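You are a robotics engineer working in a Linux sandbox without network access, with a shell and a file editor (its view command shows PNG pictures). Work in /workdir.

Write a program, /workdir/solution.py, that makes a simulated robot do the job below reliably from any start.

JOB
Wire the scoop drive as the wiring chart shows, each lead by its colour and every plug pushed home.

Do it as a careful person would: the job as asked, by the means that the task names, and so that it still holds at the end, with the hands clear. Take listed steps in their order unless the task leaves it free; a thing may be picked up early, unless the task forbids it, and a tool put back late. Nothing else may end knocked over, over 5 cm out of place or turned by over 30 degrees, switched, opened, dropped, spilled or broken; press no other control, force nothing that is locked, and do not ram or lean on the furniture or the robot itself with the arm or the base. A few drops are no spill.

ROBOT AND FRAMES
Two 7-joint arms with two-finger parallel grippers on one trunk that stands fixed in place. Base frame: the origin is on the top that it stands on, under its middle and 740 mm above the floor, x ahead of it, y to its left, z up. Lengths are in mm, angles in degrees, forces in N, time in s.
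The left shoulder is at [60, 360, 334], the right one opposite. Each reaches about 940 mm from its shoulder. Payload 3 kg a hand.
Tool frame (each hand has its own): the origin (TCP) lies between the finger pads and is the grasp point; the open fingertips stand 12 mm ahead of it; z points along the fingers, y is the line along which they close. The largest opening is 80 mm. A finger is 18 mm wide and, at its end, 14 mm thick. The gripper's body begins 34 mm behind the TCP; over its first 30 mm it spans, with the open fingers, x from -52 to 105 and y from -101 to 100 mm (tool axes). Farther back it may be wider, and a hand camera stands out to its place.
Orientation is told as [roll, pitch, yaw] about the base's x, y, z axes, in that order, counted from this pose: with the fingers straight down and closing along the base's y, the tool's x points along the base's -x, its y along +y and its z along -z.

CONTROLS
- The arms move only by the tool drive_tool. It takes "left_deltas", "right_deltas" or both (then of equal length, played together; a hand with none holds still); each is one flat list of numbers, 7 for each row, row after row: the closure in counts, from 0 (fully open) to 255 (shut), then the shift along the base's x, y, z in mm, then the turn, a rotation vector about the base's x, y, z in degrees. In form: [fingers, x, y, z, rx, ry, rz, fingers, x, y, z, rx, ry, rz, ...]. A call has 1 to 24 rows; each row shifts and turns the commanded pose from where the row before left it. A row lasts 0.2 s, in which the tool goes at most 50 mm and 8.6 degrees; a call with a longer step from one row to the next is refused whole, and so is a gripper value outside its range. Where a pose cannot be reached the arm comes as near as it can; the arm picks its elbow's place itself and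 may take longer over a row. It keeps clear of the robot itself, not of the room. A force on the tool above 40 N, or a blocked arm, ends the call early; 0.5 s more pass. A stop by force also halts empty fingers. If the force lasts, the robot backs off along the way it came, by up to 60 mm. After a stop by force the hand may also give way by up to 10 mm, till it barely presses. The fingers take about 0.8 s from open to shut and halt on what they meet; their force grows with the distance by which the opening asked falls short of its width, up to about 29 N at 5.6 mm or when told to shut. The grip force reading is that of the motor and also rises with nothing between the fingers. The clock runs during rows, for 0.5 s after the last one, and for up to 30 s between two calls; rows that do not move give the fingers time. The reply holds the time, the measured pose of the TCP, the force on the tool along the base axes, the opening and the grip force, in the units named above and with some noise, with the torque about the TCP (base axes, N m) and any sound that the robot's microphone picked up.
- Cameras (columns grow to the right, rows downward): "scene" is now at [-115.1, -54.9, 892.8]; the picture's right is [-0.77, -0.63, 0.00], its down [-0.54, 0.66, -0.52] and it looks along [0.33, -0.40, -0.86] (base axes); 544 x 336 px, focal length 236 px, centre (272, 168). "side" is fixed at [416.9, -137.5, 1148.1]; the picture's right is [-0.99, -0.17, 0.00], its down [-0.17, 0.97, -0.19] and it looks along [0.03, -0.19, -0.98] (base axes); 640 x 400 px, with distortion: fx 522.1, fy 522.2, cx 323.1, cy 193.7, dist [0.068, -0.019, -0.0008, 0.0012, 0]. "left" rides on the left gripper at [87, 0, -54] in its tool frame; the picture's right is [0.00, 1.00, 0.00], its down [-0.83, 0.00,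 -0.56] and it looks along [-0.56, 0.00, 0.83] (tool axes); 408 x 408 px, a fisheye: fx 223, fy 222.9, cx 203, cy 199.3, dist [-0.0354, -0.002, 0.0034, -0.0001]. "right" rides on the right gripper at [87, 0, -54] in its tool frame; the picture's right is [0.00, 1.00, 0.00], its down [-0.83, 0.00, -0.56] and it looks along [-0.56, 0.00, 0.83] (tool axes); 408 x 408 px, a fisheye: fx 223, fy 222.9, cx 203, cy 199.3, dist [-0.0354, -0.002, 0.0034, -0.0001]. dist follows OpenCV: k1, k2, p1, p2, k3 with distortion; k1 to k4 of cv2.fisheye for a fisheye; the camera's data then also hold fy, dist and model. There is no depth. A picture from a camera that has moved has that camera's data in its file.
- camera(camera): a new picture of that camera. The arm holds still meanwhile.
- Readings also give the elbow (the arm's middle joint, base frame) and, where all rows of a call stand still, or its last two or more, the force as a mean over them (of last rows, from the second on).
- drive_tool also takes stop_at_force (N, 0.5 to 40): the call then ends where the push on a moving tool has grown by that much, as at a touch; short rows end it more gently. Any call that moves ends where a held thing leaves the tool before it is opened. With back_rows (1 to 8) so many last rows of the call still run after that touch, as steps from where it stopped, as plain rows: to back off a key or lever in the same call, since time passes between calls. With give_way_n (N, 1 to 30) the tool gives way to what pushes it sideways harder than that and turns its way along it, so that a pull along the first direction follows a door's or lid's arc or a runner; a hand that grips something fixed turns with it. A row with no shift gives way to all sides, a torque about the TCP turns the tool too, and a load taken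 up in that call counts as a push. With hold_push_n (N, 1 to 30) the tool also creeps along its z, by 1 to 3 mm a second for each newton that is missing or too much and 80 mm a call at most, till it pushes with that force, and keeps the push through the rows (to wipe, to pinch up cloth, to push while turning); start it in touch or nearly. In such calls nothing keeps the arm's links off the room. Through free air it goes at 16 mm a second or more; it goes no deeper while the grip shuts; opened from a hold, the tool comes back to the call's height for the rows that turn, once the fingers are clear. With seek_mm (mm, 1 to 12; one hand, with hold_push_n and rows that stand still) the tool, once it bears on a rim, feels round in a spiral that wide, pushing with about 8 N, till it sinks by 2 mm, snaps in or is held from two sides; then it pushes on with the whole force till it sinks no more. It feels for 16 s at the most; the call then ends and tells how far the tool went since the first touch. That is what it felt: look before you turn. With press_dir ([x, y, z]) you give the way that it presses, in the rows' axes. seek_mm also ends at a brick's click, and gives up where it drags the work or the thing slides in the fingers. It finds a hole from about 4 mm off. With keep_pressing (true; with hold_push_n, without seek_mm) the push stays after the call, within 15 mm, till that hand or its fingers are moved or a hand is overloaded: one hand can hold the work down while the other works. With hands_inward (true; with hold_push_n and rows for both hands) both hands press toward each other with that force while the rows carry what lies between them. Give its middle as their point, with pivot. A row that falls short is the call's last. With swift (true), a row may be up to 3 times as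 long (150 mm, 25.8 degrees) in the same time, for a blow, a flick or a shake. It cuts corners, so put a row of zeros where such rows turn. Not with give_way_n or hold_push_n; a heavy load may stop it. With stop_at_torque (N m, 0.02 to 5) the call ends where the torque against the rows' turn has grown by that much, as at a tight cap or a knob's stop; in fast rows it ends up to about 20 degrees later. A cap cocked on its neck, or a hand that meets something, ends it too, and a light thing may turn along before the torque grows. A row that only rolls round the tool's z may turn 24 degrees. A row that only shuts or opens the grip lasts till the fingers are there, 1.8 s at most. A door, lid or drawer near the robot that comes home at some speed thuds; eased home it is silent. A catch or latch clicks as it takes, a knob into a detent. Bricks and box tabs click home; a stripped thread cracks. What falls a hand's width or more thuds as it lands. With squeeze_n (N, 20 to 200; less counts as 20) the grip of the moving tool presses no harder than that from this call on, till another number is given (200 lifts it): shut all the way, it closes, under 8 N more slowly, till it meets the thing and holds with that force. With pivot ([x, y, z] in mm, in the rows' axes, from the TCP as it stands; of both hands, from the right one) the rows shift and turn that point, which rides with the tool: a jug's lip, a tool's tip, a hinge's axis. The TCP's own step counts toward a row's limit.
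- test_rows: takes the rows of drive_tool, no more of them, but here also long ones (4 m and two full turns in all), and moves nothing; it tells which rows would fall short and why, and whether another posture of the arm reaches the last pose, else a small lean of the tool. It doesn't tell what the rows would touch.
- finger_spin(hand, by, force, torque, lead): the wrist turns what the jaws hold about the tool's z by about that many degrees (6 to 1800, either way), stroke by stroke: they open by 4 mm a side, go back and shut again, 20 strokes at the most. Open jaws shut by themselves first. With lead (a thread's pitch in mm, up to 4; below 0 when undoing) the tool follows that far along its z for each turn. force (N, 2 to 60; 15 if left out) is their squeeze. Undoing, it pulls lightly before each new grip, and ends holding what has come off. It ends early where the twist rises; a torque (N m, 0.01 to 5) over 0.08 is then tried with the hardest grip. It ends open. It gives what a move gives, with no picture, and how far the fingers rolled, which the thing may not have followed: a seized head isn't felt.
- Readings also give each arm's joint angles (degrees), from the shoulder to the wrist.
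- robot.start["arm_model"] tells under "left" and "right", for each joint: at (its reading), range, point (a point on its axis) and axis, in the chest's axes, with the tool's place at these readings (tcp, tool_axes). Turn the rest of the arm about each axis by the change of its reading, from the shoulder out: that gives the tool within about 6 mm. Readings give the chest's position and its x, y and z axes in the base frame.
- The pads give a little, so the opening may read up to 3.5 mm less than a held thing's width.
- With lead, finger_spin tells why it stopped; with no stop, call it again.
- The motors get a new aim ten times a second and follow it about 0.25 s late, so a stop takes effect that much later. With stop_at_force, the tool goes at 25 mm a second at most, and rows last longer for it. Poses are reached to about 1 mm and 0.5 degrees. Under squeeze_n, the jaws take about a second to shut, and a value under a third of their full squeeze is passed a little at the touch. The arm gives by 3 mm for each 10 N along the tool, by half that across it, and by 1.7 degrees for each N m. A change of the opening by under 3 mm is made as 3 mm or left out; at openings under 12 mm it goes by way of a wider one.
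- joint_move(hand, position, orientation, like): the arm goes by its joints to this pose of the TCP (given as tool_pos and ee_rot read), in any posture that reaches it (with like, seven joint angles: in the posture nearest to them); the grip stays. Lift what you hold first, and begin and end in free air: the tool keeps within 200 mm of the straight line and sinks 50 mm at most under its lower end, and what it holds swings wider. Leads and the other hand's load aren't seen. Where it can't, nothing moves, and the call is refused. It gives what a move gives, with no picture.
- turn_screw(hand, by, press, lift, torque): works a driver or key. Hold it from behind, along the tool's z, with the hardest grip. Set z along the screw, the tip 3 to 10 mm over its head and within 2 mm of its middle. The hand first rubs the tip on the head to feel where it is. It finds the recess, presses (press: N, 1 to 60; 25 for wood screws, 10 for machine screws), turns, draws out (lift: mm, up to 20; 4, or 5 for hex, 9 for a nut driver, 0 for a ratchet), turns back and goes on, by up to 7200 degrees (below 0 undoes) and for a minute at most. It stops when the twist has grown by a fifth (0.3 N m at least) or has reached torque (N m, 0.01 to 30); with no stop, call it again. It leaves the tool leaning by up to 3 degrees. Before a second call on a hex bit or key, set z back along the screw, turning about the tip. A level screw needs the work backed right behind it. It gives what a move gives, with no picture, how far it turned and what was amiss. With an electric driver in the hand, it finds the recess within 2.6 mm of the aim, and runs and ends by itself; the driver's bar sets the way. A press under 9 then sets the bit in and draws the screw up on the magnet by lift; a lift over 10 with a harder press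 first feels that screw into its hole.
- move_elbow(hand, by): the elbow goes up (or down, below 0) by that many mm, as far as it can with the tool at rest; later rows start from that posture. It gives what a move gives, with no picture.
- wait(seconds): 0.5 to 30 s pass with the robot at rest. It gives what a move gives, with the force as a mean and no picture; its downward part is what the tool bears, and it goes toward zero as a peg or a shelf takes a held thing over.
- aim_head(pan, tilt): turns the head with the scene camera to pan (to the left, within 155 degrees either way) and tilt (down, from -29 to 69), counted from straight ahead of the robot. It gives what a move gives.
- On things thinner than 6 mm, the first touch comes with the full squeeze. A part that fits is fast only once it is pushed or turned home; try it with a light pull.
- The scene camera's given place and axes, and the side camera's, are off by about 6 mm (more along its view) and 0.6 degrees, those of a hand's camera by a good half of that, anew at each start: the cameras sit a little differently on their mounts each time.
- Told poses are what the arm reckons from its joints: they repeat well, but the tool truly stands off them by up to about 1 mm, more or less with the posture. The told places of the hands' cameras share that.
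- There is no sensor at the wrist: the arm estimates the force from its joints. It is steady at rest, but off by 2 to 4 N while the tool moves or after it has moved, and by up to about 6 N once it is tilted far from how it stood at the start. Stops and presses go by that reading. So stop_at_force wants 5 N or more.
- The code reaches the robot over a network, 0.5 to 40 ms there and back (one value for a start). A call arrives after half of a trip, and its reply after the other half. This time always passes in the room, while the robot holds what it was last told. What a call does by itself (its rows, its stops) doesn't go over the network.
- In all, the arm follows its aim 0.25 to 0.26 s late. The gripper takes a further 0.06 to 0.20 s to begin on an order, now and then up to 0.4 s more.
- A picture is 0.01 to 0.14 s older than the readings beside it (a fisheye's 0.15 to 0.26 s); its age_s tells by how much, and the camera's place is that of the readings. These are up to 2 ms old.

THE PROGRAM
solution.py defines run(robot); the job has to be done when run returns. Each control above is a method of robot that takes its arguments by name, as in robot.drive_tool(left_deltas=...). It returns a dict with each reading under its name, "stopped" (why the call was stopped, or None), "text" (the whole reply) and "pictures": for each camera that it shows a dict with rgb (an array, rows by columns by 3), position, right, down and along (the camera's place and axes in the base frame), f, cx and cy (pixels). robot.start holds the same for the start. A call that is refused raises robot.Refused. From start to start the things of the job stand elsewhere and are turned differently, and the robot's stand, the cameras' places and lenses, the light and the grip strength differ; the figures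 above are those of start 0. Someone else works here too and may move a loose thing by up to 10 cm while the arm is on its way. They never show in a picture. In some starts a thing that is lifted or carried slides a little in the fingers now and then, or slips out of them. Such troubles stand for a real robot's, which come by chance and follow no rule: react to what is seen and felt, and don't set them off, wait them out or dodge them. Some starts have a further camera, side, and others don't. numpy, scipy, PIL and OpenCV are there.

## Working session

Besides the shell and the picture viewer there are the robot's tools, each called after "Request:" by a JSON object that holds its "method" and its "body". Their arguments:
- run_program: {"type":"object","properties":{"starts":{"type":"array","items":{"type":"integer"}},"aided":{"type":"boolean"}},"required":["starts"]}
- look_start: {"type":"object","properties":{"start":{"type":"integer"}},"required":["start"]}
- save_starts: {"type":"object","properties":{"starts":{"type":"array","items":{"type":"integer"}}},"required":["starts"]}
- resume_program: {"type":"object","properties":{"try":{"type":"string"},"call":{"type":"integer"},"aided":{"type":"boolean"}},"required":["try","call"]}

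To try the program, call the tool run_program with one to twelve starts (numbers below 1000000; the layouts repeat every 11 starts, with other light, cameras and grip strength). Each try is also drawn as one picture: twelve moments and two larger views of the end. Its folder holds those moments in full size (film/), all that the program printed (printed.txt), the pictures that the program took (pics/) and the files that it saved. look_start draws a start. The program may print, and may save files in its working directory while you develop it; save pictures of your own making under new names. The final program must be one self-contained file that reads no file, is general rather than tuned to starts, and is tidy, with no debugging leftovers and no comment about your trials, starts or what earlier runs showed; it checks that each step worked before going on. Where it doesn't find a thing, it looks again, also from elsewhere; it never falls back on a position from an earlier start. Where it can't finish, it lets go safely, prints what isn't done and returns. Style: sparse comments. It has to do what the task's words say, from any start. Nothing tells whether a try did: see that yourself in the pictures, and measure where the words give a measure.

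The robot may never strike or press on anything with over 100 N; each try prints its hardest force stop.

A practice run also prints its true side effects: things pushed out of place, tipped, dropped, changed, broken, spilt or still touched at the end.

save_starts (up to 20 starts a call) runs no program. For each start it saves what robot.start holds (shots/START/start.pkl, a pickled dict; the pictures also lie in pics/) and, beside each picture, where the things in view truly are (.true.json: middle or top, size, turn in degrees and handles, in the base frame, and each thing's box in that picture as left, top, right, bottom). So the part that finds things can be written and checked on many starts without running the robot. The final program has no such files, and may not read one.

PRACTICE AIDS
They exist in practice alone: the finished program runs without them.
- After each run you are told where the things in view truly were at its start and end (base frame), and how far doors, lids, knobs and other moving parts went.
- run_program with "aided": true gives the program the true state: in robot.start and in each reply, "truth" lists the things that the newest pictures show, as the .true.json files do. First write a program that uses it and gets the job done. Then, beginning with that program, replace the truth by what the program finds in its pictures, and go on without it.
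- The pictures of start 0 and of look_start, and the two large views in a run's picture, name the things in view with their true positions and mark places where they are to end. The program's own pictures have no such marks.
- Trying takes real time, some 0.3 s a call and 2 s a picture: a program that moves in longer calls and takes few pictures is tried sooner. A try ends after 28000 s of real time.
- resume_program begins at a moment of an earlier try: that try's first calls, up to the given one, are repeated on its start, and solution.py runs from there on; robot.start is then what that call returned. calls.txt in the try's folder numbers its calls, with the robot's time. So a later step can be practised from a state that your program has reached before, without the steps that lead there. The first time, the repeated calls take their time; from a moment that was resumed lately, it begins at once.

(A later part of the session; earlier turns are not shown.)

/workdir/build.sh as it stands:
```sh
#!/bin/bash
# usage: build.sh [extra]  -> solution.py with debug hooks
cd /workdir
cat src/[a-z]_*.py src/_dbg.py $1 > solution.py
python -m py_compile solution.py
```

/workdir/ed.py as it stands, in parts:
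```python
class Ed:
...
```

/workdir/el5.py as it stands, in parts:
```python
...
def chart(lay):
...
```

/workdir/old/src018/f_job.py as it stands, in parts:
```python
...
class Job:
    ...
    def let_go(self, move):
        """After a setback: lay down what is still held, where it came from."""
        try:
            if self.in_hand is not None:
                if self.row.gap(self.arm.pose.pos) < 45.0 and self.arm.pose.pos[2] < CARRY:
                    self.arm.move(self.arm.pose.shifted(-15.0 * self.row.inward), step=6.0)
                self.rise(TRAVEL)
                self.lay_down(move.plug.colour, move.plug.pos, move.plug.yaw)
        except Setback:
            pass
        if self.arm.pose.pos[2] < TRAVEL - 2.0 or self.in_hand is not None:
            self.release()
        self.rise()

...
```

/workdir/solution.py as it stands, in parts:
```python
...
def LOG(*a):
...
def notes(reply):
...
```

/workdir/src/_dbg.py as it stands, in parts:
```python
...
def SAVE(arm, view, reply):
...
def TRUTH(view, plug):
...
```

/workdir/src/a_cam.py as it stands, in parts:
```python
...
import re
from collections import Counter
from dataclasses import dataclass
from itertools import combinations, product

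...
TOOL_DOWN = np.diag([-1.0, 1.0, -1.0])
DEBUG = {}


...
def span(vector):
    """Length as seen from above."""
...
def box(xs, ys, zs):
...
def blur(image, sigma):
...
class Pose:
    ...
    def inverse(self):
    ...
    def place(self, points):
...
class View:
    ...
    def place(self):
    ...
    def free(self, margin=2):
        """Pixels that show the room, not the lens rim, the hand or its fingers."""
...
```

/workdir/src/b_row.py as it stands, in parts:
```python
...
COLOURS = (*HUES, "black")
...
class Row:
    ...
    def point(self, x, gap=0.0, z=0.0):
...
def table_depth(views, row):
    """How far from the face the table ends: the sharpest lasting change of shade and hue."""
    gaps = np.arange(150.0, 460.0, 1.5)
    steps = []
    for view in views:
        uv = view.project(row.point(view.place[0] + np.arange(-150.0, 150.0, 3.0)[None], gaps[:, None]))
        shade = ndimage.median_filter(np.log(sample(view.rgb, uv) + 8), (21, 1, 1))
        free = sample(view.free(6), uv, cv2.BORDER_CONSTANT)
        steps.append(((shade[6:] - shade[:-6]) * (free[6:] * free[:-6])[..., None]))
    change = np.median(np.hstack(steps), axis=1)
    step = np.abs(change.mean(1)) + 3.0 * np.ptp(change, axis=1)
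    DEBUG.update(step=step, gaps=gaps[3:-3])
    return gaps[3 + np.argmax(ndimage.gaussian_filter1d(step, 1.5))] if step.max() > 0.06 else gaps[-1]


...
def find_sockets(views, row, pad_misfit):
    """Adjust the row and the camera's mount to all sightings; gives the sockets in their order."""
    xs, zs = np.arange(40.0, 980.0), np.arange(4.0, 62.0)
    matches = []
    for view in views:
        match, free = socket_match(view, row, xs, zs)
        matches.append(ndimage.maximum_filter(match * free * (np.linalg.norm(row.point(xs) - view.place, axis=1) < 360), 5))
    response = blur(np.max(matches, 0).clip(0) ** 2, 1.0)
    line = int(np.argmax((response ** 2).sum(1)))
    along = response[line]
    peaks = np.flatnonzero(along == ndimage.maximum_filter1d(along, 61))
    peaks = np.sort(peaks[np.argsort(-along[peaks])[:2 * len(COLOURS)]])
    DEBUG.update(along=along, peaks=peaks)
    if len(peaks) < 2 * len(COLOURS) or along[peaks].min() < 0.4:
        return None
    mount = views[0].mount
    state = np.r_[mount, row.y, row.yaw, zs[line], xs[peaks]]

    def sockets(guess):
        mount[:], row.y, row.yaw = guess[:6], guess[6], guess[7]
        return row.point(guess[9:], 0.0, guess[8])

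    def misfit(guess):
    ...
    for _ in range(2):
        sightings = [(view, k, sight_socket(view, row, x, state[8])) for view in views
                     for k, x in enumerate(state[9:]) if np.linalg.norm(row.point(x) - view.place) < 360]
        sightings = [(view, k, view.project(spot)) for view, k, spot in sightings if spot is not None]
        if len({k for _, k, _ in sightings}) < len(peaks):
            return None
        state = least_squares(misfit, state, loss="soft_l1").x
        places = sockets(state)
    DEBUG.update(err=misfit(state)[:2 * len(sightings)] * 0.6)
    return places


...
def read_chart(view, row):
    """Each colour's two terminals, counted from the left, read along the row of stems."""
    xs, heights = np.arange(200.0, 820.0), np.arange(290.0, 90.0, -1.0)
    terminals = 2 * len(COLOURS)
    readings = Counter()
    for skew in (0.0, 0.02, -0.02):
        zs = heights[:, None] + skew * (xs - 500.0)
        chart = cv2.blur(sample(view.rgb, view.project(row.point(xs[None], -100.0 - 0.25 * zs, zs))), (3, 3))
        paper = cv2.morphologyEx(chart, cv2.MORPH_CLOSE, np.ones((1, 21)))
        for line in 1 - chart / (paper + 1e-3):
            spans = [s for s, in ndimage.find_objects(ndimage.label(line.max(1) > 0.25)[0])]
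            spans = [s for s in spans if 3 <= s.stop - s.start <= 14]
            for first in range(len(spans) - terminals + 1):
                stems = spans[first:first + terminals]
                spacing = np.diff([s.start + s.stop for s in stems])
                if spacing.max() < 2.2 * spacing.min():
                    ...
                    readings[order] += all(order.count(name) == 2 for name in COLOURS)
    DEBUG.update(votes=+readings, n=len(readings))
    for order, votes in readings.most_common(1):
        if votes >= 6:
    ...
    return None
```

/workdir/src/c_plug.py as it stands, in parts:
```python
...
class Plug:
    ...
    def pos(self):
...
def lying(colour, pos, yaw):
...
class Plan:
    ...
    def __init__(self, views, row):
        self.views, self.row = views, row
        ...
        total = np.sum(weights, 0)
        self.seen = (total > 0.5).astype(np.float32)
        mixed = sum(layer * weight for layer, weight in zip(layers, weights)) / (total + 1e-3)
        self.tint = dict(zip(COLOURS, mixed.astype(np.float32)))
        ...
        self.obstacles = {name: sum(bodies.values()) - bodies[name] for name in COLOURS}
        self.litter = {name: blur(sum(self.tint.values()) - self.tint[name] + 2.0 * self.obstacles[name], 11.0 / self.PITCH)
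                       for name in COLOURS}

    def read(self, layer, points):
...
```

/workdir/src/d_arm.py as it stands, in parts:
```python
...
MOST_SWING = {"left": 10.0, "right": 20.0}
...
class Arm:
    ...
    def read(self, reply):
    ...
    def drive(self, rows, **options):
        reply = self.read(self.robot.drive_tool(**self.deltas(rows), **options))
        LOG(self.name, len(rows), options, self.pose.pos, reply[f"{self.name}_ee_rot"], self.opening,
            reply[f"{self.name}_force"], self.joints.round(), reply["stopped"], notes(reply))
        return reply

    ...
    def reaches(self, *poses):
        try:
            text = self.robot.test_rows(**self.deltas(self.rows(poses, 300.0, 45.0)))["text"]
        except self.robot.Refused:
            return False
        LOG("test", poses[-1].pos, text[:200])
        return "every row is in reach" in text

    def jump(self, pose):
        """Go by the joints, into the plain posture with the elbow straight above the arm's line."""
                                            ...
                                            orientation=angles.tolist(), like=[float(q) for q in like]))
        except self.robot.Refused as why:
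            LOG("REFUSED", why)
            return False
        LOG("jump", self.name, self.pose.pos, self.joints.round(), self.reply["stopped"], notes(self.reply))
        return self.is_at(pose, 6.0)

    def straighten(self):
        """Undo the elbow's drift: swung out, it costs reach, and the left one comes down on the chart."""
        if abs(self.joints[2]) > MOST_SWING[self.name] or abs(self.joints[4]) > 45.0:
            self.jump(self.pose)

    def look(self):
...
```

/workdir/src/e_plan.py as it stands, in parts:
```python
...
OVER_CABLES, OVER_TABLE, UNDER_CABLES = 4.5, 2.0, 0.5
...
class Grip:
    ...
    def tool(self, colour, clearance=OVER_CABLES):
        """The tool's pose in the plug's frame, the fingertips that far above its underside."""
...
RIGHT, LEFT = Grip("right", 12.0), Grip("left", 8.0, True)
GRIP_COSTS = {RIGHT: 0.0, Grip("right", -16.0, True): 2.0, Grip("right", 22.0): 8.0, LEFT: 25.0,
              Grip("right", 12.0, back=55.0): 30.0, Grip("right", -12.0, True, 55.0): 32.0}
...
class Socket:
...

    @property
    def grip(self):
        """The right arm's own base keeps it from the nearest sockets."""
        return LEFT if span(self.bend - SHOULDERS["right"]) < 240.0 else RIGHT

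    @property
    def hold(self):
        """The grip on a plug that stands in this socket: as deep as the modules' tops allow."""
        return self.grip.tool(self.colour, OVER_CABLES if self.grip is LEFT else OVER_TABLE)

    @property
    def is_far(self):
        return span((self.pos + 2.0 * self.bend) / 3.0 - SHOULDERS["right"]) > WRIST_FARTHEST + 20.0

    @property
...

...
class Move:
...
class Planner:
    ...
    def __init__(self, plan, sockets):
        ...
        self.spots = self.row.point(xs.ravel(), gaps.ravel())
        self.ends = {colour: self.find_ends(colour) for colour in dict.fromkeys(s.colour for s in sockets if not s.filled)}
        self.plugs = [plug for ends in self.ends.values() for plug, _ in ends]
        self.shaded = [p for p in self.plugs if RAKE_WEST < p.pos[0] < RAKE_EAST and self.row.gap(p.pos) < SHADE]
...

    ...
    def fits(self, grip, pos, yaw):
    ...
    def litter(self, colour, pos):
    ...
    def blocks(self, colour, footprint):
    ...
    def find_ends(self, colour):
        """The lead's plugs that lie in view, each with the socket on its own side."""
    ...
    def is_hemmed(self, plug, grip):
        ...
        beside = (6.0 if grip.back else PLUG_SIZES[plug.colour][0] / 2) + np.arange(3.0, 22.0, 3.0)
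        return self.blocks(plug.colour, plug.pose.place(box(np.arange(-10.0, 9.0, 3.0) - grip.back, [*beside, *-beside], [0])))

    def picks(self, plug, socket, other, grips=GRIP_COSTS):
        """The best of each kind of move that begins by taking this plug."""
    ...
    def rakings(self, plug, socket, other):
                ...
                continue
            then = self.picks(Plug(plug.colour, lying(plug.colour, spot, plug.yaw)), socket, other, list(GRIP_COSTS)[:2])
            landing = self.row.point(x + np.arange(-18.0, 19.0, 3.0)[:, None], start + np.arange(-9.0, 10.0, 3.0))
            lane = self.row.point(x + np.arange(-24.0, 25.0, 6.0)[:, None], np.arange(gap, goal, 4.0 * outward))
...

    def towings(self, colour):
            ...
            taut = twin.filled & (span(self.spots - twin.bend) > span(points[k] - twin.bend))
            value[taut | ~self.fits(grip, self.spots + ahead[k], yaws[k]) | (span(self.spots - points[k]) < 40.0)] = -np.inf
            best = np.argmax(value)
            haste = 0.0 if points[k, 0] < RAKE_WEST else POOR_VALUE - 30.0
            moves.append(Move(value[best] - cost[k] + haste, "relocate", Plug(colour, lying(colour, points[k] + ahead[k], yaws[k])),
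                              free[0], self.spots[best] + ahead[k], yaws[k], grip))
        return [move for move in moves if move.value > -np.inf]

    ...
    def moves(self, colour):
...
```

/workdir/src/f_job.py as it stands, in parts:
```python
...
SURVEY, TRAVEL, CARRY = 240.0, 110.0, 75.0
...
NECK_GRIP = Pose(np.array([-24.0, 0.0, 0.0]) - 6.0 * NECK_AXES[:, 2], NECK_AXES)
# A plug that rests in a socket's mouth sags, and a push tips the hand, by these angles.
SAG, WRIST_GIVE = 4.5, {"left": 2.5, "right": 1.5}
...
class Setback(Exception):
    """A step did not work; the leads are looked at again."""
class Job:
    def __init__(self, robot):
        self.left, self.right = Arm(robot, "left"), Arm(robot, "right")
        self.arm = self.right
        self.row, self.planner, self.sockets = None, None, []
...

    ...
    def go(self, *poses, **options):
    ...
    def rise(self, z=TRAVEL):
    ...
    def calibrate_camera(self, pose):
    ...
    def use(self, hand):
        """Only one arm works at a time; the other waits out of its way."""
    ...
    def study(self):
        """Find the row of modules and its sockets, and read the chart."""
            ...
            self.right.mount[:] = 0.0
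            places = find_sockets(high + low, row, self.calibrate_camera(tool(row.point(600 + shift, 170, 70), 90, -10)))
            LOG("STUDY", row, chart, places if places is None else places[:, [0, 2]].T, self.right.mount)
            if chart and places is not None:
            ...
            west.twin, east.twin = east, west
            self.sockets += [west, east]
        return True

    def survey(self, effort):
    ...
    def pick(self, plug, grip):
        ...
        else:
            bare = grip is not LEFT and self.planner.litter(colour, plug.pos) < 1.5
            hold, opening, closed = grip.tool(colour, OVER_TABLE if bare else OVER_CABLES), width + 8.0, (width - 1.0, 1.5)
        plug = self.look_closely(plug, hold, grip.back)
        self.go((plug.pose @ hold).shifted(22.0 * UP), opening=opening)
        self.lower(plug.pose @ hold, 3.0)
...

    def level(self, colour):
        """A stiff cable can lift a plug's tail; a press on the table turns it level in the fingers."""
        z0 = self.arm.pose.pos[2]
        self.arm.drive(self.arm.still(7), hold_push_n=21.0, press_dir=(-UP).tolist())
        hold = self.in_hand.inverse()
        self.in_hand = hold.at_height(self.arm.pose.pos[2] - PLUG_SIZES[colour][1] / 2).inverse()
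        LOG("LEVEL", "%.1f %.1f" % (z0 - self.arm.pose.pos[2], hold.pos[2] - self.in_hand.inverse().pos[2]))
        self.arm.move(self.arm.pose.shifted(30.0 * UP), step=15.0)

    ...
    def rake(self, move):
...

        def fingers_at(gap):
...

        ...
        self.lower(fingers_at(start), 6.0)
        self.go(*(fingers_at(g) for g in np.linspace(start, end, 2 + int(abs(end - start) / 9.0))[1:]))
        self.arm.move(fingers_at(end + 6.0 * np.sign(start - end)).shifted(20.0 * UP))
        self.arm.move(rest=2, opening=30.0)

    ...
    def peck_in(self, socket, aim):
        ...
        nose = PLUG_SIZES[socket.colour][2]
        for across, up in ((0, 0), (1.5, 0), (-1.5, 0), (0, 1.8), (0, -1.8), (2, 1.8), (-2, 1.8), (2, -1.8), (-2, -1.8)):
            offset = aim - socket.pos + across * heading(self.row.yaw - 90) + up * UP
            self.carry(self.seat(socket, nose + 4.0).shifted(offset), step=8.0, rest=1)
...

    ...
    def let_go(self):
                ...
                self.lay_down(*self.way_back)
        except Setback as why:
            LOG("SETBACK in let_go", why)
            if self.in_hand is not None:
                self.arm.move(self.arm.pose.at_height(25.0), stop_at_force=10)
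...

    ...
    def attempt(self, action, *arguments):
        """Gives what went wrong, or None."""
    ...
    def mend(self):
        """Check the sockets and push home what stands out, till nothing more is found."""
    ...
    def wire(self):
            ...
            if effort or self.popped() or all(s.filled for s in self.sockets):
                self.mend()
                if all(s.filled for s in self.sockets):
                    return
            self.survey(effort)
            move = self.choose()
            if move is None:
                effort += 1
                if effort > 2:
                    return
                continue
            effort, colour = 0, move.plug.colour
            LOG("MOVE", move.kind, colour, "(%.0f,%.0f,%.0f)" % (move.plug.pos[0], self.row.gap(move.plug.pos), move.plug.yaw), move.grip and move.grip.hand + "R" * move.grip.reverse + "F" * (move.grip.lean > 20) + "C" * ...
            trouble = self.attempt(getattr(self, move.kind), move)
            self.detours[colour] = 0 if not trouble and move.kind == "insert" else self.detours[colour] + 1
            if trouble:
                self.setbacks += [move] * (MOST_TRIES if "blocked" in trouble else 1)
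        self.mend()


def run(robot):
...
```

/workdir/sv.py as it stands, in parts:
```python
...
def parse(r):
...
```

```bash
cd /workdir; cat ed.py; cat lg.sh; awk 'length > 120 {print FILENAME": "FNR": "length}' src/[a-z]_*.py; grep -n "move_elbow" -r x*.py | head; grep -n -B12 -A6 "40 N\|above 40" runs/040_start127/log.txt | cut -c1-260 | head -80
```

```text
class Ed:
    def __init__(s,p): s.p='/workdir/src/'+p; s.s=open(s.p).read()
    def __call__(s,a,b):
        assert s.s.count(a)==1,(s.s.count(a),a)
        s.s=s.s.replace(a,b); open(s.p,'w').write(s.s)
#!/bin/bash
# compact log: one line per move
python - "$@" <<'P'
import sys,re
for r in sys.argv[1:]:
    print('==',r);out=[]
    for l in open(r+'/log.txt'):
        l=l.strip('\n')
        if not re.match('[A-Z]',l) or l.startswith('STUDY'): continue
        l=re.sub(r'\[\s+','[',re.sub(r'\s+',' ',l)).replace("'","").replace(' None','')
        if l.startswith('CLOSE'):
            m=re.match(r'CLOSE \[.*?\] \S+ (\S+) lit (\S+)(.*)',l);t=re.search(r'true (\[.*?\]) yaw (\S+) tilt (\S+)',m[3])
            bad=t and (max(abs(float(v)) for v in t[1][1:-1].split())>2 or abs(float(t[2]))>4 or abs(float(t[3])-90)>3)
            out[-1]+=' |c %s L%s'%(m[1],m[2])+(' !'+t[0] if bad else '')
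        elif l.startswith('PUSH'):
            m=l.split();out[-1]+=' |p'+('%s'%m[3] if m[3][0] in '-0123456789' else m[2])+('+' if 'snap' in l else ' NO')
        elif l.startswith('PECK'): out[-1]+=' |k'
        elif l.startswith('NECK'): out[-1]+=' |neck'+(' nosight' if l.count('[')<4 else '')
        elif l.startswith('INSPECT'): out.append(re.sub(r'\((\w+), (\d), (-?\d+)\),?',r'\2:\3',l))
        else: out.append(l.replace('MOVE ','').replace('right ','')[:150])
    print('\n'.join(out))
P
src/b_row.py: 112: 124
src/c_plug.py: 134: 124
src/e_plan.py: 132: 123
src/e_plan.py: 275: 127
src/e_plan.py: 309: 121
src/e_plan.py: 336: 124
src/e_plan.py: 339: 132
src/f_job.py: 100: 121
src/f_job.py: 175: 168
src/f_job.py: 188: 123
src/f_job.py: 346: 121
src/f_job.py: 504: 468
x10.py:7:            arm.read(robot.move_elbow(hand="left", by=by))
213-right 15 {} [ 739.1 -319.   240.2] [4.9, 9.8, 91.1] 0.0 [-0.5, 0.5, -2.1] [-19.  36.  32.  86. -28.  72. -71.] None t=300 
214-look 32
215-jump right [ 739.  -319.   240.2] [  4.  32.   2.  86. -11.  68. -80.] None t=302 
216-right 9 {} [ 431.  -320.6  239.6] [9.8, 9.6, 92.0] 0.0 [0.1, -0.5, -1.6] [  6. -17.   4. 150.  -8.  58. -77.] None t=304 
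217-look 33
218-   orange [('rak', 450.0, -35)]
219-   black [('ins', 564.0, 2), ('rel', 564.0, -30), ('rel', 564.0, -36), ('rel', 564.0, -36), ('rak', 564.0, -12)]
220-   green [('ins', 493.0, 27), ('rel', 493.0, 5), ('rel', 493.0, 3), ('rel', 493.0, -3), ('rel', 493.0, -28), ('rel', 493.0, -30), ('rak', 493.0, 9), ('ins', 866.0, 21), ('rel', 866.0, 5), ('rel', 866.0, -3), ('rel', 866.0, -26), ('rak', 866.0, 2)]
221-   blue [('rel', 317.0, -12), ('rel', 317.0, -20), ('rel', 317.0, -42), ('rak', 317.0, -30), ('ins', 764.0, 27), ('rel', 764.0, -56), ('rel', 764.0, -58), ('rel', 764.0, -64), ('rel', 764.0, -85), ('rel', 764.0, -87), ('rak', 764.0, 6)]
222-MOVE rake orange (450,29,15) None s416 via (451,120,0) v-35 None
223-right 7 {} [ 450.8 -167.3   41.9] [0.2, -26.0, 90.0] 10.1 [-0.4, 0.4, -0.4] [  18.   20.    8.  144.   77.   21. -139.] None t=311 
224-right 1 {'stop_at_force': 12} [ 450.7 -166.5   19.5] [0.0, -25.9, 90.1] 9.8 [-0.5, 3.9, 6.4] [  17.   24.    9.  142.   82.   20. -145.] None t=313 
225:right 10 {} [ 450.9 -210.4   15.8] [0.2, -20.1, 89.8] 10.1 [-1.1, -0.4, 0.9] [  17.   24.    6.  144.   75.   17. -140.] stopped in row 7 (right hand): the force on the tool passed its limit at 40 N (the readings are from after the stop); the commanded pos
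226:SETBACK stopped in row 7 (right hand): the force on the tool passed its limit at 40 N (the readings are from after the stop); the commanded pose is now the measured one [ 450.9 -210.4   15.8] 10.1 [  17.   24.    6.  144.   75.   17. -140.]
227:right 3 {} [ 450.9 -210.5   15.8] [0.2, -20.1, 89.7] 18.7 [-0.9, 0.5, -0.2] [  17.   24.    6.  144.   75.   17. -140.] None t=316 stops so far: 1, the hardest at 40 N
228:right 3 {} [ 451.8 -209.7  110.5] [0.2, -20.2, 89.7] 18.7 [-0.2, 0.5, -0.9] [  20.    5.    0.  152.   52.   24. -117.] None t=318 stops so far: 1, the hardest at 40 N
229:right 10 {} [ 739.6 -319.7  239.7] [5.1, 10.1, 91.0] 0.0 [-0.4, 1.0, -1.5] [ 19.  33. -16.  86.  -1.  68. -86.] None t=321 stops so far: 1, the hardest at 40 N
230-look 34
231:right 9 {} [ 430.9 -320.7  239.3] [10.1, 9.8, 91.7] 0.0 [0.3, 0.3, -1.9] [ 24. -17. -14. 149. -14.  60. -72.] None t=324 stops so far: 1, the hardest at 40 N
232-look 35
233-   orange [('rak', 456.0, -26)]
234-   black [('ins', 564.0, 5), ('rel', 564.0, -30), ('rel', 564.0, -35), ('rel', 564.0, -36), ('rak', 564.0, -11)]
235-   green [('ins', 493.0, 27), ('rel', 493.0, 6), ('rel', 493.0, 4), ('rel', 493.0, -2), ('rel', 493.0, -26), ('rel', 493.0, -28), ('rak', 493.0, 9), ('ins', 867.0, 19), ('rel', 867.0, 4), ('rel', 867.0, -4), ('rel', 867.0, -26), ('rak', 867.0, 1)]
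236-   blue [('rel', 318.0, -12), ('rel', 318.0, -20), ('rel', 318.0, -42), ('rak', 318.0, -30), ('ins', 764.0, 27), ('rel', 764.0, -56), ('rel', 764.0, -58), ('rel', 764.0, -64), ('rel', 764.0, -85), ('rel', 764.0, -87), ('rak', 764.0, 6)]
237-MOVE relocate green (493,156,179) right s516 via (433,180,183) v6 None
238:right 16 {} [ 497.1 -306.4  111.3] [0.0, -11.9, 179.2] 35.1 [0.6, 0.9, -0.6] [  31.   12.  -23.  140.   10.   41. -180.] None t=334 stops so far: 1, the hardest at 40 N
239-look 36
240-CLOSE [ 0.3 -0.   0. ] 1 0.63 lit 2.9 
241:right 2 {} [ 496.7 -306.6   40. ] [0.0, -12.2, 179.8] 25.0 [0.4, 0.5, -0.5] [  27.   23.  -18.  139.   17.   32. -186.] None t=335 stops so far: 1, the hardest at 40 N
242:right 1 {'stop_at_force': 12} [ 496.4 -306.3   17.5] [0.3, -11.8, 179.2] 25.0 [-1.1, -0.2, -1.1] [  27.   27.  -17.  138.   20.   30. -187.] None t=336 stops so far: 1, the hardest at 40 N
243:right 5 {} [ 496.3 -306.3   17.5] [0.3, -11.8, 179.2] 16.0 [-1.1, -0.1, -1.0] [  27.   27.  -17.  138.   20.   30. -187.] None t=338 stops so far: 1, the hardest at 40 N
244:right 8 {} [ 436.7 -330.3   34.8] [-0.1, -12.0, -176.6] 16.0 [0.1, -1.1, -2.1] [  28.   18.  -20.  150.   17.   26. -191.] None t=340 stops so far: 1, the hardest at 40 N
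245:right 1 {'stop_at_force': 10} [ 436.2 -330.    19.8] [-0.1, -12.0, -176.6] 16.0 [0.0, 0.2, -1.2] [  26.   21.  -18.  149.   19.   24. -193.] None t=341 stops so far: 1, the hardest at 40 N
246:right 3 {} [ 436.2 -330.    19.7] [-0.1, -12.0, -176.6] 25.0 [-0.1, 0.2, -1.1] [  26.   21.  -18.  149.   19.   24. -193.] None t=342 stops so far: 1, the hardest at 40 N
247:right 3 {} [ 436.5 -329.3  109.3] [-0.2, -12.0, -176.6] 25.0 [0.6, 0.0, -0.6] [  30.    4.  -25.  152.    3.   37. -181.] None t=344 stops so far: 1, the hardest at 40 N
248:right 16 {} [ 740.1 -319.6  240.1] [5.3, 9.9, 91.1] 0.0 [0.6, 0.2, -1.6] [ 33.  37. -36.  86.  12.  69. -93.] None t=349 stops so far: 1, the hardest at 40 N
249-look 37
250:jump right [ 740.5 -320.4  239.9] [  5.  32.   1.  85. -11.  69. -80.] None t=351 stops so far: 1, the hardest at 40 N
251:right 9 {} [ 429.7 -319.4  240.2] [9.8, 9.6, 91.5] 0.0 [0.4, 0.0, -0.7] [  6. -17.   3. 150.  -8.  58. -76.] None t=353 stops so far: 1, the hardest at 40 N
252-look 38
253-   orange [('rak', 456.0, -22)]
254-   black [('ins', 563.0, 4), ('rel', 563.0, -31), ('rel', 563.0, -36), ('rel', 563.0, -37), ('rak', 563.0, -9)]
255-   green [('ins', 432.0, 32), ('rel', 432.0, 5), ('rel', 432.0, 1), ('rel', 432.0, -3), ('rel', 432.0, -27), ('rel', 432.0, -29), ('rak', 432.0, 6), ('ins', 805.0, 34), ('rel', 805.0, 5), ('rel', 805.0, -3), ('rel', 805.0, -26), ('rel', 805.0, -28), ('rak'
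256-   blue [('rel', 318.0, -16), ('rel', 318.0, -24), ('rel', 318.0, -45), ('rak', 318.0, -34), ('ins', 764.0, 26), ('rel', 764.0, -57), ('rel', 764.0, -59), ('rel', 764.0, -65), ('rel', 764.0, -86), ('rel', 764.0, -88), ('rak', 764.0, 6)]
257-MOVE rake orange (456,76,-2) None s416 via (456,120,0) v-22 None
258:right 7 {} [ 456.3 -201.9   41.3] [-0.1, -23.4, 90.3] 10.1 [-0.6, -0.1, -0.7] [  16.   19.    6.  145.   72.   21. -138.] None t=360 stops so far: 1, the hardest at 40 N
259:right 1 {'stop_at_force': 12} [ 455.6 -201.3   16.9] [-0.1, -23.3, 89.9] 10.1 [-0.7, 1.0, -0.7] [  15.   24.    7.  143.   78.   19. -144.] None t=362 stops so far: 1, the hardest at 40 N
260:right 7 {} [ 455.6 -256.6   15.5] [0.3, -10.2, 90.1] 10.1 [0.1, 1.1, -1.3] [  22.   23.   -2.  147.   58.   12. -126.] None t=364 stops so far: 1, the hardest at 40 N
261:right 1 {} [ 455.8 -251.4   35.1] [-0.1, -9.9, 90.0] 10.1 [-0.1, -0.1, -1.8] [  25.   19.   -4.  149.   53.   14. -121.] None t=365 stops so far: 1, the hardest at 40 N
262:right 2 {} [ 455.9 -251.3   35. ] [-0.1, -10.0, 90.0] 30.0 [0.0, 0.0, -1.6] [  25.   19.   -4.  149.   53.   14. -121.] None t=366 stops so far: 1, the hardest at 40 N
263:right 2 {} [ 456.  -251.6  110.4] [0.0, -10.0, 90.0] 30.0 [-0.2, 0.6, -0.9] [  31.    4.  -15.  154.   30.   22. -102.] None t=367 stops so far: 1, the hardest at 40 N
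264:right 10 {} [ 741.4 -319.   239.6] [5.0, 9.9, 90.8] 0.0 [-0.2, 0.3, -1.3] [ 24.  34. -24.  86.   4.  68. -88.] None t=369 stops so far: 1, the hardest at 40 N
265-look 39
266:jump right [ 741.1 -319.4  239.8] [  5.  32.   1.  85. -11.  69. -80.] None t=371 stops so far: 1, the hardest at 40 N
267:right 9 {} [ 431.1 -320.5  239.3] [9.9, 9.9, 91.5] 0.0 [0.2, 0.7, -0.9] [  6. -16.   4. 150.  -9.  58. -76.] None t=373 stops so far: 1, the hardest at 40 N
268-look 40
269-   orange [('rel', 452.0, 0), ('rel', 452.0, -2), ('rel', 452.0, -8), ('rel', 452.0, -111), ('rel', 452.0, -32), ('rak', 452.0, -126)]
270-   black [('ins', 564.0, 5), ('rel', 564.0, -31), ('rel', 564.0, -35), ('rel', 564.0, -36), ('rak', 564.0, -8)]
271-   green [('ins', 432.0, 35), ('rel', 432.0, 6), ('rel', 432.0, 1), ('rel', 432.0, -2), ('rel', 432.0, -27), ('rel', 432.0, -29), ('rak', 432.0, 6), ('ins', 805.0, 30), ('rel', 805.0, 4), ('rel', 805.0, -4), ('rel', 805.0, -25), ('rel', 805.0, -27), ('rak'
272-   blue [('rel', 317.0, -17), ('rel', 317.0, -24), ('rel', 317.0, -46), ('rak', 317.0, -35), ('ins', 765.0, 27), ('rel', 765.0, -57), ('rel', 765.0, -59), ('rel', 765.0, -65), ('rel', 765.0, -86), ('rel', 765.0, -88), ('rak', 765.0, 6)]
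273-MOVE relocate orange (452,125,-18) right s416 via (721,192,-10) v-0 None
274:right 18 {} [ 448.7 -273.9  110.4] [-0.2, -12.0, -17.6] 30.8 [0.5, 0.8, -1.8] [ -5.   2.  12. 160. -40.   9.  64.] None t=382 stops so far: 1, the hardest at 40 N
275-look 41
276-CLOSE [ 0.2 -0.3  0. ] -2 0.69 lit 0.5 
277:right 2 {} [ 449.  -274.1   37.5] [0.2, -12.1, -19.7] 21.1 [-1.0, 0.3, -0.7] [  6.  20.  -4. 149. -84.   3. 106.] None t=384 stops so far: 1, the hardest at 40 N
278:right 1 {'stop_at_force': 12} [ 449.6 -274.3   15.3] [0.1, -12.1, -20.2] 21.1 [0.2, 0.8, -1.1] [  7.  24.  -4. 145. -95.   3. 118.] None t=385 stops so far: 1, the hardest at 40 N
279:right 5 {} [ 449.5 -274.4   15.3] [0.1, -12.1, -20.2] 12.5 [0.1, 0.7, -1.1] [  7.  24.  -4. 145. -95.   3. 118.] None t=387 stops so far: 1, the hardest at 40 N
280:right 17 {} [ 717.6 -340.1   31.3] [-0.3, -11.7, -9.4] 12.5 [-0.5, 1.1, -0.5] [-16.  44.  17. 107. -36.  22.  37.] None t=391 stops so far: 1, the hardest at 40 N
281:right 1 {'stop_at_force': 10} [ 717.1 -340.7   17.2] [0.2, -11.9, -9.5] 12.5 [-0.2, 0.5, -1.7] [-16.  46.  16. 106. -37.  20.  38.] None t=392 stops so far: 1, the hardest at 40 N
282:right 3 {} [ 717.  -340.7   17.2] [0.0, -12.3, -9.5] 21.4 [-0.6, 0.7, -1.8] [-15.  46.  16. 107. -38.  20.  38.] None t=394 stops so far: 1, the hardest at 40 N
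283:right 3 {} [ 715.7 -341.4  110.4] [0.2, -12.1, -9.6] 21.4 [-0.4, 0.4, -1.4] [-20.  34.  22. 111. -31.  27.  33.] None t=395 stops so far: 1, the hardest at 40 N
284:right 17 {} [ 742.1 -318.   239.3] [5.1, 10.1, 90.7] 0.0 [0.0, 0.6, -1.6] [-27.  41.  45.  83. -38.  77. -66.] None t=398 stops so far: 1, the hardest at 40 N
285-look 42
286:jump right [ 741.8 -318.1  239.5] [  5.  32.   2.  85. -11.  69. -80.] None t=400 stops so far: 1, the hardest at 40 N
287:right 9 {} [ 431.  -320.   239.2] [10.0, 9.8, 91.5] 0.0 [0.1, 1.1, -1.7] [  6. -16.   4. 149.  -8.  58. -76.] None t=403 stops so far: 1, the hardest at 40 N
288-look 43
289-   orange [('ins', 414.0, 60), ('rel', 414.0, -52), ('rel', 414.0, -54), ('rel', 414.0, -60), ('rel', 414.0, -77), ('rel', 414.0, -82), ('rel', 414.0, -84), ('rak', 414.0, 2), ('rel', 720.0, 5), ('rel', 720.0, 3), ('rel', 720.0, -3), ('rel', 720.0, -28), (
290-   black [('ins', 563.0, 2), ('rel', 563.0, -31), ('rel', 563.0, -35), ('rel', 563.0, -38), ('rak', 563.0, -13)]
291-   green [('ins', 432.0, 35), ('rel', 432.0, -2), ('rel', 432.0, -8), ('rel', 432.0, -10), ('rel', 432.0, -35), ('rel', 432.0, -37), ('rak', 432.0, -8), ('ins', 804.0, 25), ('rel', 804.0, 1), ('rel', 804.0, -7), ('rel', 804.0, -27), ('rel', 804.0, -29), ('
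292-   blue [('rel', 317.0, -19), ('rel', 317.0, -24), ('rel', 317.0, -46), ('rak', 317.0, -38), ('ins', 764.0, 27), ('rel', 764.0, -64), ('rel', 764.0, -66), ('rel', 764.0, -72), ('rel', 764.0, -93), ('rel', 764.0, -95), ('rak', 764.0, 6)]
```

```bash
cd /workdir; cat > e41.py <<'EOF'
from ed import Ed
rep=Ed('d_arm.py')
rep('''    def straighten(self):
        """Undo the elbow's drift: swung out, it costs reach, and the left one comes down on the chart."""
        if abs(self.joints[2]) > MOST_SWING[self.name] or abs(self.joints[4]) > 45.0:
            self.jump(self.pose)
''','''    @property
    def is_swung(self):
        return abs(self.joints[2]) > MOST_SWING[self.name]

    def straighten(self):
        """Undo the elbow's drift: swung out, it costs reach, and the left one comes down on the chart."""
        if self.is_swung or abs(self.joints[4]) > 45.0:
            self.jump(self.pose)
        for _ in range(2):
            if self.is_swung:
                with suppress(self.robot.Refused):
                    self.read(self.robot.move_elbow(hand=self.name, by=80.0))
                LOG("elbow", self.name, self.pose.pos, self.joints.round(), self.reply["stopped"], notes(self.reply))
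''')
rep('''        except self.robot.Refused as why:
            LOG("REFUSED", why)
            return False
''','''        except self.robot.Refused:
            LOG("refused")
            return False
''')
rep('''        LOG(self.name, len(rows), options, self.pose.pos, reply[f"{self.name}_ee_rot"], self.opening,
            reply[f"{self.name}_force"], self.joints.round(), reply["stopped"], notes(reply))
''','''        LOG(self.name, len(rows), options, self.pose.pos, reply[f"{self.name}_ee_rot"], self.opening, reply[f"{self.name}_force"], self.joints.round(), reply["stopped"], notes(reply))
''')
rep=Ed('a_cam.py')
rep('''from collections import Counter
''','''from collections import Counter
from contextlib import suppress
''')
rep('''DEBUG = {}
''','')
rep=Ed('b_row.py')
rep('''    DEBUG.update(step=step, gaps=gaps[3:-3])
''','')
rep('''    DEBUG.update(along=along, peaks=peaks)
''','')
rep('''    DEBUG.update(err=misfit(state)[:2 * len(sightings)] * 0.6)
''','')
rep('''    DEBUG.update(votes=+readings, n=len(readings))
''','')
rep('''        matches.append(ndimage.maximum_filter(match * free * (np.linalg.norm(row.point(xs) - view.place, axis=1) < 360), 5))
''','''        near = np.linalg.norm(row.point(xs) - view.place, axis=1) < 360
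        matches.append(ndimage.maximum_filter(match * free * near, 5))
''')
rep=Ed('c_plug.py')
rep('''        self.litter = {name: blur(sum(self.tint.values()) - self.tint[name] + 2.0 * self.obstacles[name], 11.0 / self.PITCH)
                       for name in COLOURS}
''','''        cables = sum(self.tint.values())
        self.litter = {name: blur(cables - self.tint[name] + 2.0 * self.obstacles[name], 11.0 / self.PITCH)
                       for name in COLOURS}
''')
rep('''        self.seen = (total > 0.5).astype(np.float32)
''','')
rep=Ed('e_plan.py')
rep('''        self.ends = {colour: self.find_ends(colour) for colour in dict.fromkeys(s.colour for s in sockets if not s.filled)}
''','''        unfinished = dict.fromkeys(s.colour for s in sockets if not s.filled)
        self.ends = {colour: self.find_ends(colour) for colour in unfinished}
''')
rep('''        return self.blocks(plug.colour, plug.pose.place(box(np.arange(-10.0, 9.0, 3.0) - grip.back, [*beside, *-beside], [0])))
''','''        footprint = box(np.arange(-10.0, 9.0, 3.0) - grip.back, [*beside, *-beside], [0])
        return self.blocks(plug.colour, plug.pose.place(footprint))
''')
rep('''            then = self.picks(Plug(plug.colour, lying(plug.colour, spot, plug.yaw)), socket, other, list(GRIP_COSTS)[:2])
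''','''            raked = Plug(plug.colour, lying(plug.colour, spot, plug.yaw))
            then = self.picks(raked, socket, other, list(GRIP_COSTS)[:2])
''')
rep('''            value[taut | ~self.fits(grip, self.spots + ahead[k], yaws[k]) | (span(self.spots - points[k]) < 40.0)] = -np.inf
''','''            close = span(self.spots - points[k]) < 40.0
            value[taut | close | ~self.fits(grip, self.spots + ahead[k], yaws[k])] = -np.inf
''')
rep('''            moves.append(Move(value[best] - cost[k] + haste, "relocate", Plug(colour, lying(colour, points[k] + ahead[k], yaws[k])),
                              free[0], self.spots[best] + ahead[k], yaws[k], grip))
''','''            stand_in = Plug(colour, lying(colour, points[k] + ahead[k], yaws[k]))
            moves.append(Move(value[best] - cost[k] + haste, "relocate", stand_in, free[0],
                              self.spots[best] + ahead[k], yaws[k], grip))
''')
rep=Ed('f_job.py')
rep('''            places = find_sockets(high + low, row, self.calibrate_camera(tool(row.point(600 + shift, 170, 70), 90, -10)))
''','''            pad_misfit = self.calibrate_camera(tool(row.point(600 + shift, 170, 70), 90, -10))
            places = find_sockets(high + low, row, pad_misfit)
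''')
rep('''            bare = grip is not LEFT and self.planner.litter(colour, plug.pos) < 1.5
            hold, opening, closed = grip.tool(colour, OVER_TABLE if bare else OVER_CABLES), width + 8.0, (width - 1.0, 1.5)
''','''            bare = grip is not LEFT and self.planner.litter(colour, plug.pos) < 1.5
            hold = grip.tool(colour, OVER_TABLE if bare else OVER_CABLES)
            opening, closed = width + 8.0, (width - 1.0, 1.5)
''')
rep('''        for across, up in ((0, 0), (1.5, 0), (-1.5, 0), (0, 1.8), (0, -1.8), (2, 1.8), (-2, 1.8), (2, -1.8), (-2, -1.8)):
''','''        for across, up in PECKS:
''')
rep('''# A plug that rests in a socket's mouth sags''','''PECKS = (0, 0), (1.5, 0), (-1.5, 0), (0, 1.8), (0, -1.8), (2, 1.8), (-2, 1.8), (2, -1.8), (-2, -1.8)
# A plug that rests in a socket's mouth sags''')
rep('''        z0 = self.arm.pose.pos[2]
''','')
rep('''        LOG("LEVEL", "%.1f %.1f" % (z0 - self.arm.pose.pos[2], hold.pos[2] - self.in_hand.inverse().pos[2]))
''','''        LOG("level", "%.1f" % (hold.pos[2] - self.in_hand.inverse().pos[2]))
''')
rep('''        self.go(*(fingers_at(g) for g in np.linspace(start, end, 2 + int(abs(end - start) / 9.0))[1:]))
''','''        gaps = np.linspace(start, end, 2 + int(abs(end - start) / 9.0))[1:]
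        self.go(*map(fingers_at, gaps), stop_at_force=25)
''')
rep('''        except Setback as why:
            LOG("SETBACK in let_go", why)
''','''        except Setback:
            LOG("SETBACK in let_go", self.arm.reply["stopped"])
''')
EOF
python e41.py; grep -n "\.seen\b" src/*.py *.py | grep -v solution.py | head; ./build.sh; awk 'length > 120 {print FILENAME": "FNR": "length}' src/[a-z]_*.py; python -m pyflakes solution.py 2>&1 | head
```

```text
dev.py:33:    t=P.tint;im=np.dstack([t['blue']+t['black'],t['green']+t['black']+.55*t['orange'],t['red']+t['orange']+t['black']]).clip(0,1)*215+40*P.seen[...,None]
e41.py:59:rep('''        self.seen = (total > 0.5).astype(np.float32)
sv.py:34:        P.tint={c:t.astype(np.float32)/255 for c,t in d['tint'].items()};P.seen=np.ones_like(P.tint['red'])
src/d_arm.py: 58: 183
src/f_job.py: 177: 168
src/f_job.py: 507: 468
python3.13: No module named pyflakes
```

```bash
cd /workdir; cat > e42.py <<'EOF'
from ed import Ed
rep=Ed('f_job.py')
rep('''        self.left, self.right = Arm(robot, "left"), Arm(robot, "right")
''','''        self.troubles = (Setback, robot.Refused)
        self.left, self.right = Arm(robot, "left"), Arm(robot, "right")
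''')
rep('''        else:
            return False
        row.depth = table_depth(high, row)
''','''        else:
            raise Setback("the sockets or the wiring chart could not be made out")
        row.depth = table_depth(high, row)
        LOG("DEPTH", row.depth)
''')
rep('''            self.sockets += [west, east]
        return True
''','''            self.sockets += [west, east]
''')
rep('''        except Setback:
            LOG("SETBACK in let_go"''','''        except self.troubles:
            LOG("SETBACK in let_go"''')
rep('''        except Setback as why:
            LOG("SETBACK", why''','''        except self.troubles as why:
            LOG("SETBACK", why''')
rep('''        self.mend()


def run(robot):
    job = Job(robot)
    if not job.study():
        print("Not done: the sockets or the wiring chart could not be made out.")
        return
    job.wire()
    job.use("right")
    job.rise(SURVEY)
    missing = [s.colour for s in job.sockets if s.doubtful or not s.filled]
    LOG("END", missing, notes(job.arm.reply))
    if missing:
        print("Not done: plugs that are not home:", ", ".join(missing))
''','''        self.mend()

    def work(self):
        self.study()
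        self.wire()
        self.use("right")
        self.rise(SURVEY)


def run(robot):
    job = Job(robot)
    trouble = job.attempt(job.work)
    missing = [s.colour for s in job.sockets if s.doubtful or not s.filled]
    LOG("END", missing, notes(job.arm.reply))
    if trouble:
        print("Not done:", trouble)
    if missing:
        print("Not done: plugs that are not home:", ", ".join(missing))
''')
EOF
python e42.py; ./build.sh; cat > tidy.sh <<'EOF'
#!/bin/bash
# the final program: sources without the logging lines
cd /workdir
cat src/[a-z]_*.py | grep -v -E '^\s*(LOG|SAVE)\(' > final.py
python - <<'P'
import ast,re,builtins
s=open('/workdir/final.py').read()
t=ast.parse(s)
names=[n.id for n in ast.walk(t) if isinstance(n,ast.Name) and isinstance(n.ctx,ast.Load)]+[n.attr for n in ast.walk(t) if isinstance(n,ast.Attribute) and isinstance(n.ctx,ast.Load)]
used=set(names)
for n in ast.walk(t):
    if isinstance(n,(ast.FunctionDef,ast.ClassDef)) and n.name not in used and not n.name.startswith('__'): print('unused def',n.name)
    if isinstance(n,ast.Name) and isinstance(n.ctx,ast.Store) and n.id not in used and n.id!='_': print('unused name',n.id,n.lineno)
    if isinstance(n,ast.Attribute) and isinstance(n.ctx,ast.Store) and n.attr not in used: print('unused attr',n.attr,n.lineno)
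    if isinstance(n,ast.alias) and (n.asname or n.name) not in used: print('unused import',n.name)
for f in ast.walk(t):
    if isinstance(f,ast.FunctionDef):
        loads={n.id for n in ast.walk(f) if isinstance(n,ast.Name) and isinstance(n.ctx,ast.Load)}
        for n in ast.walk(f):
            if isinstance(n,ast.Name) and isinstance(n.ctx,ast.Store) and n.id not in loads and n.id!='_': print('unused local',f.name,n.id)
            if isinstance(n,ast.arg) and n.arg not in loads and n.arg!='self': print('unused arg',f.name,n.arg)
print(len(s.split('\n')),'lines; long:',[i+1 for i,l in enumerate(s.split('\n')) if len(l)>120], re.findall('LOG|SAVE|TRUTH|DEBUG|notes',s))
P
EOF
chmod +x tidy.sh; ./tidy.sh
```

```text
unused def relocate
unused def rake
1563 lines; long: [] []
```

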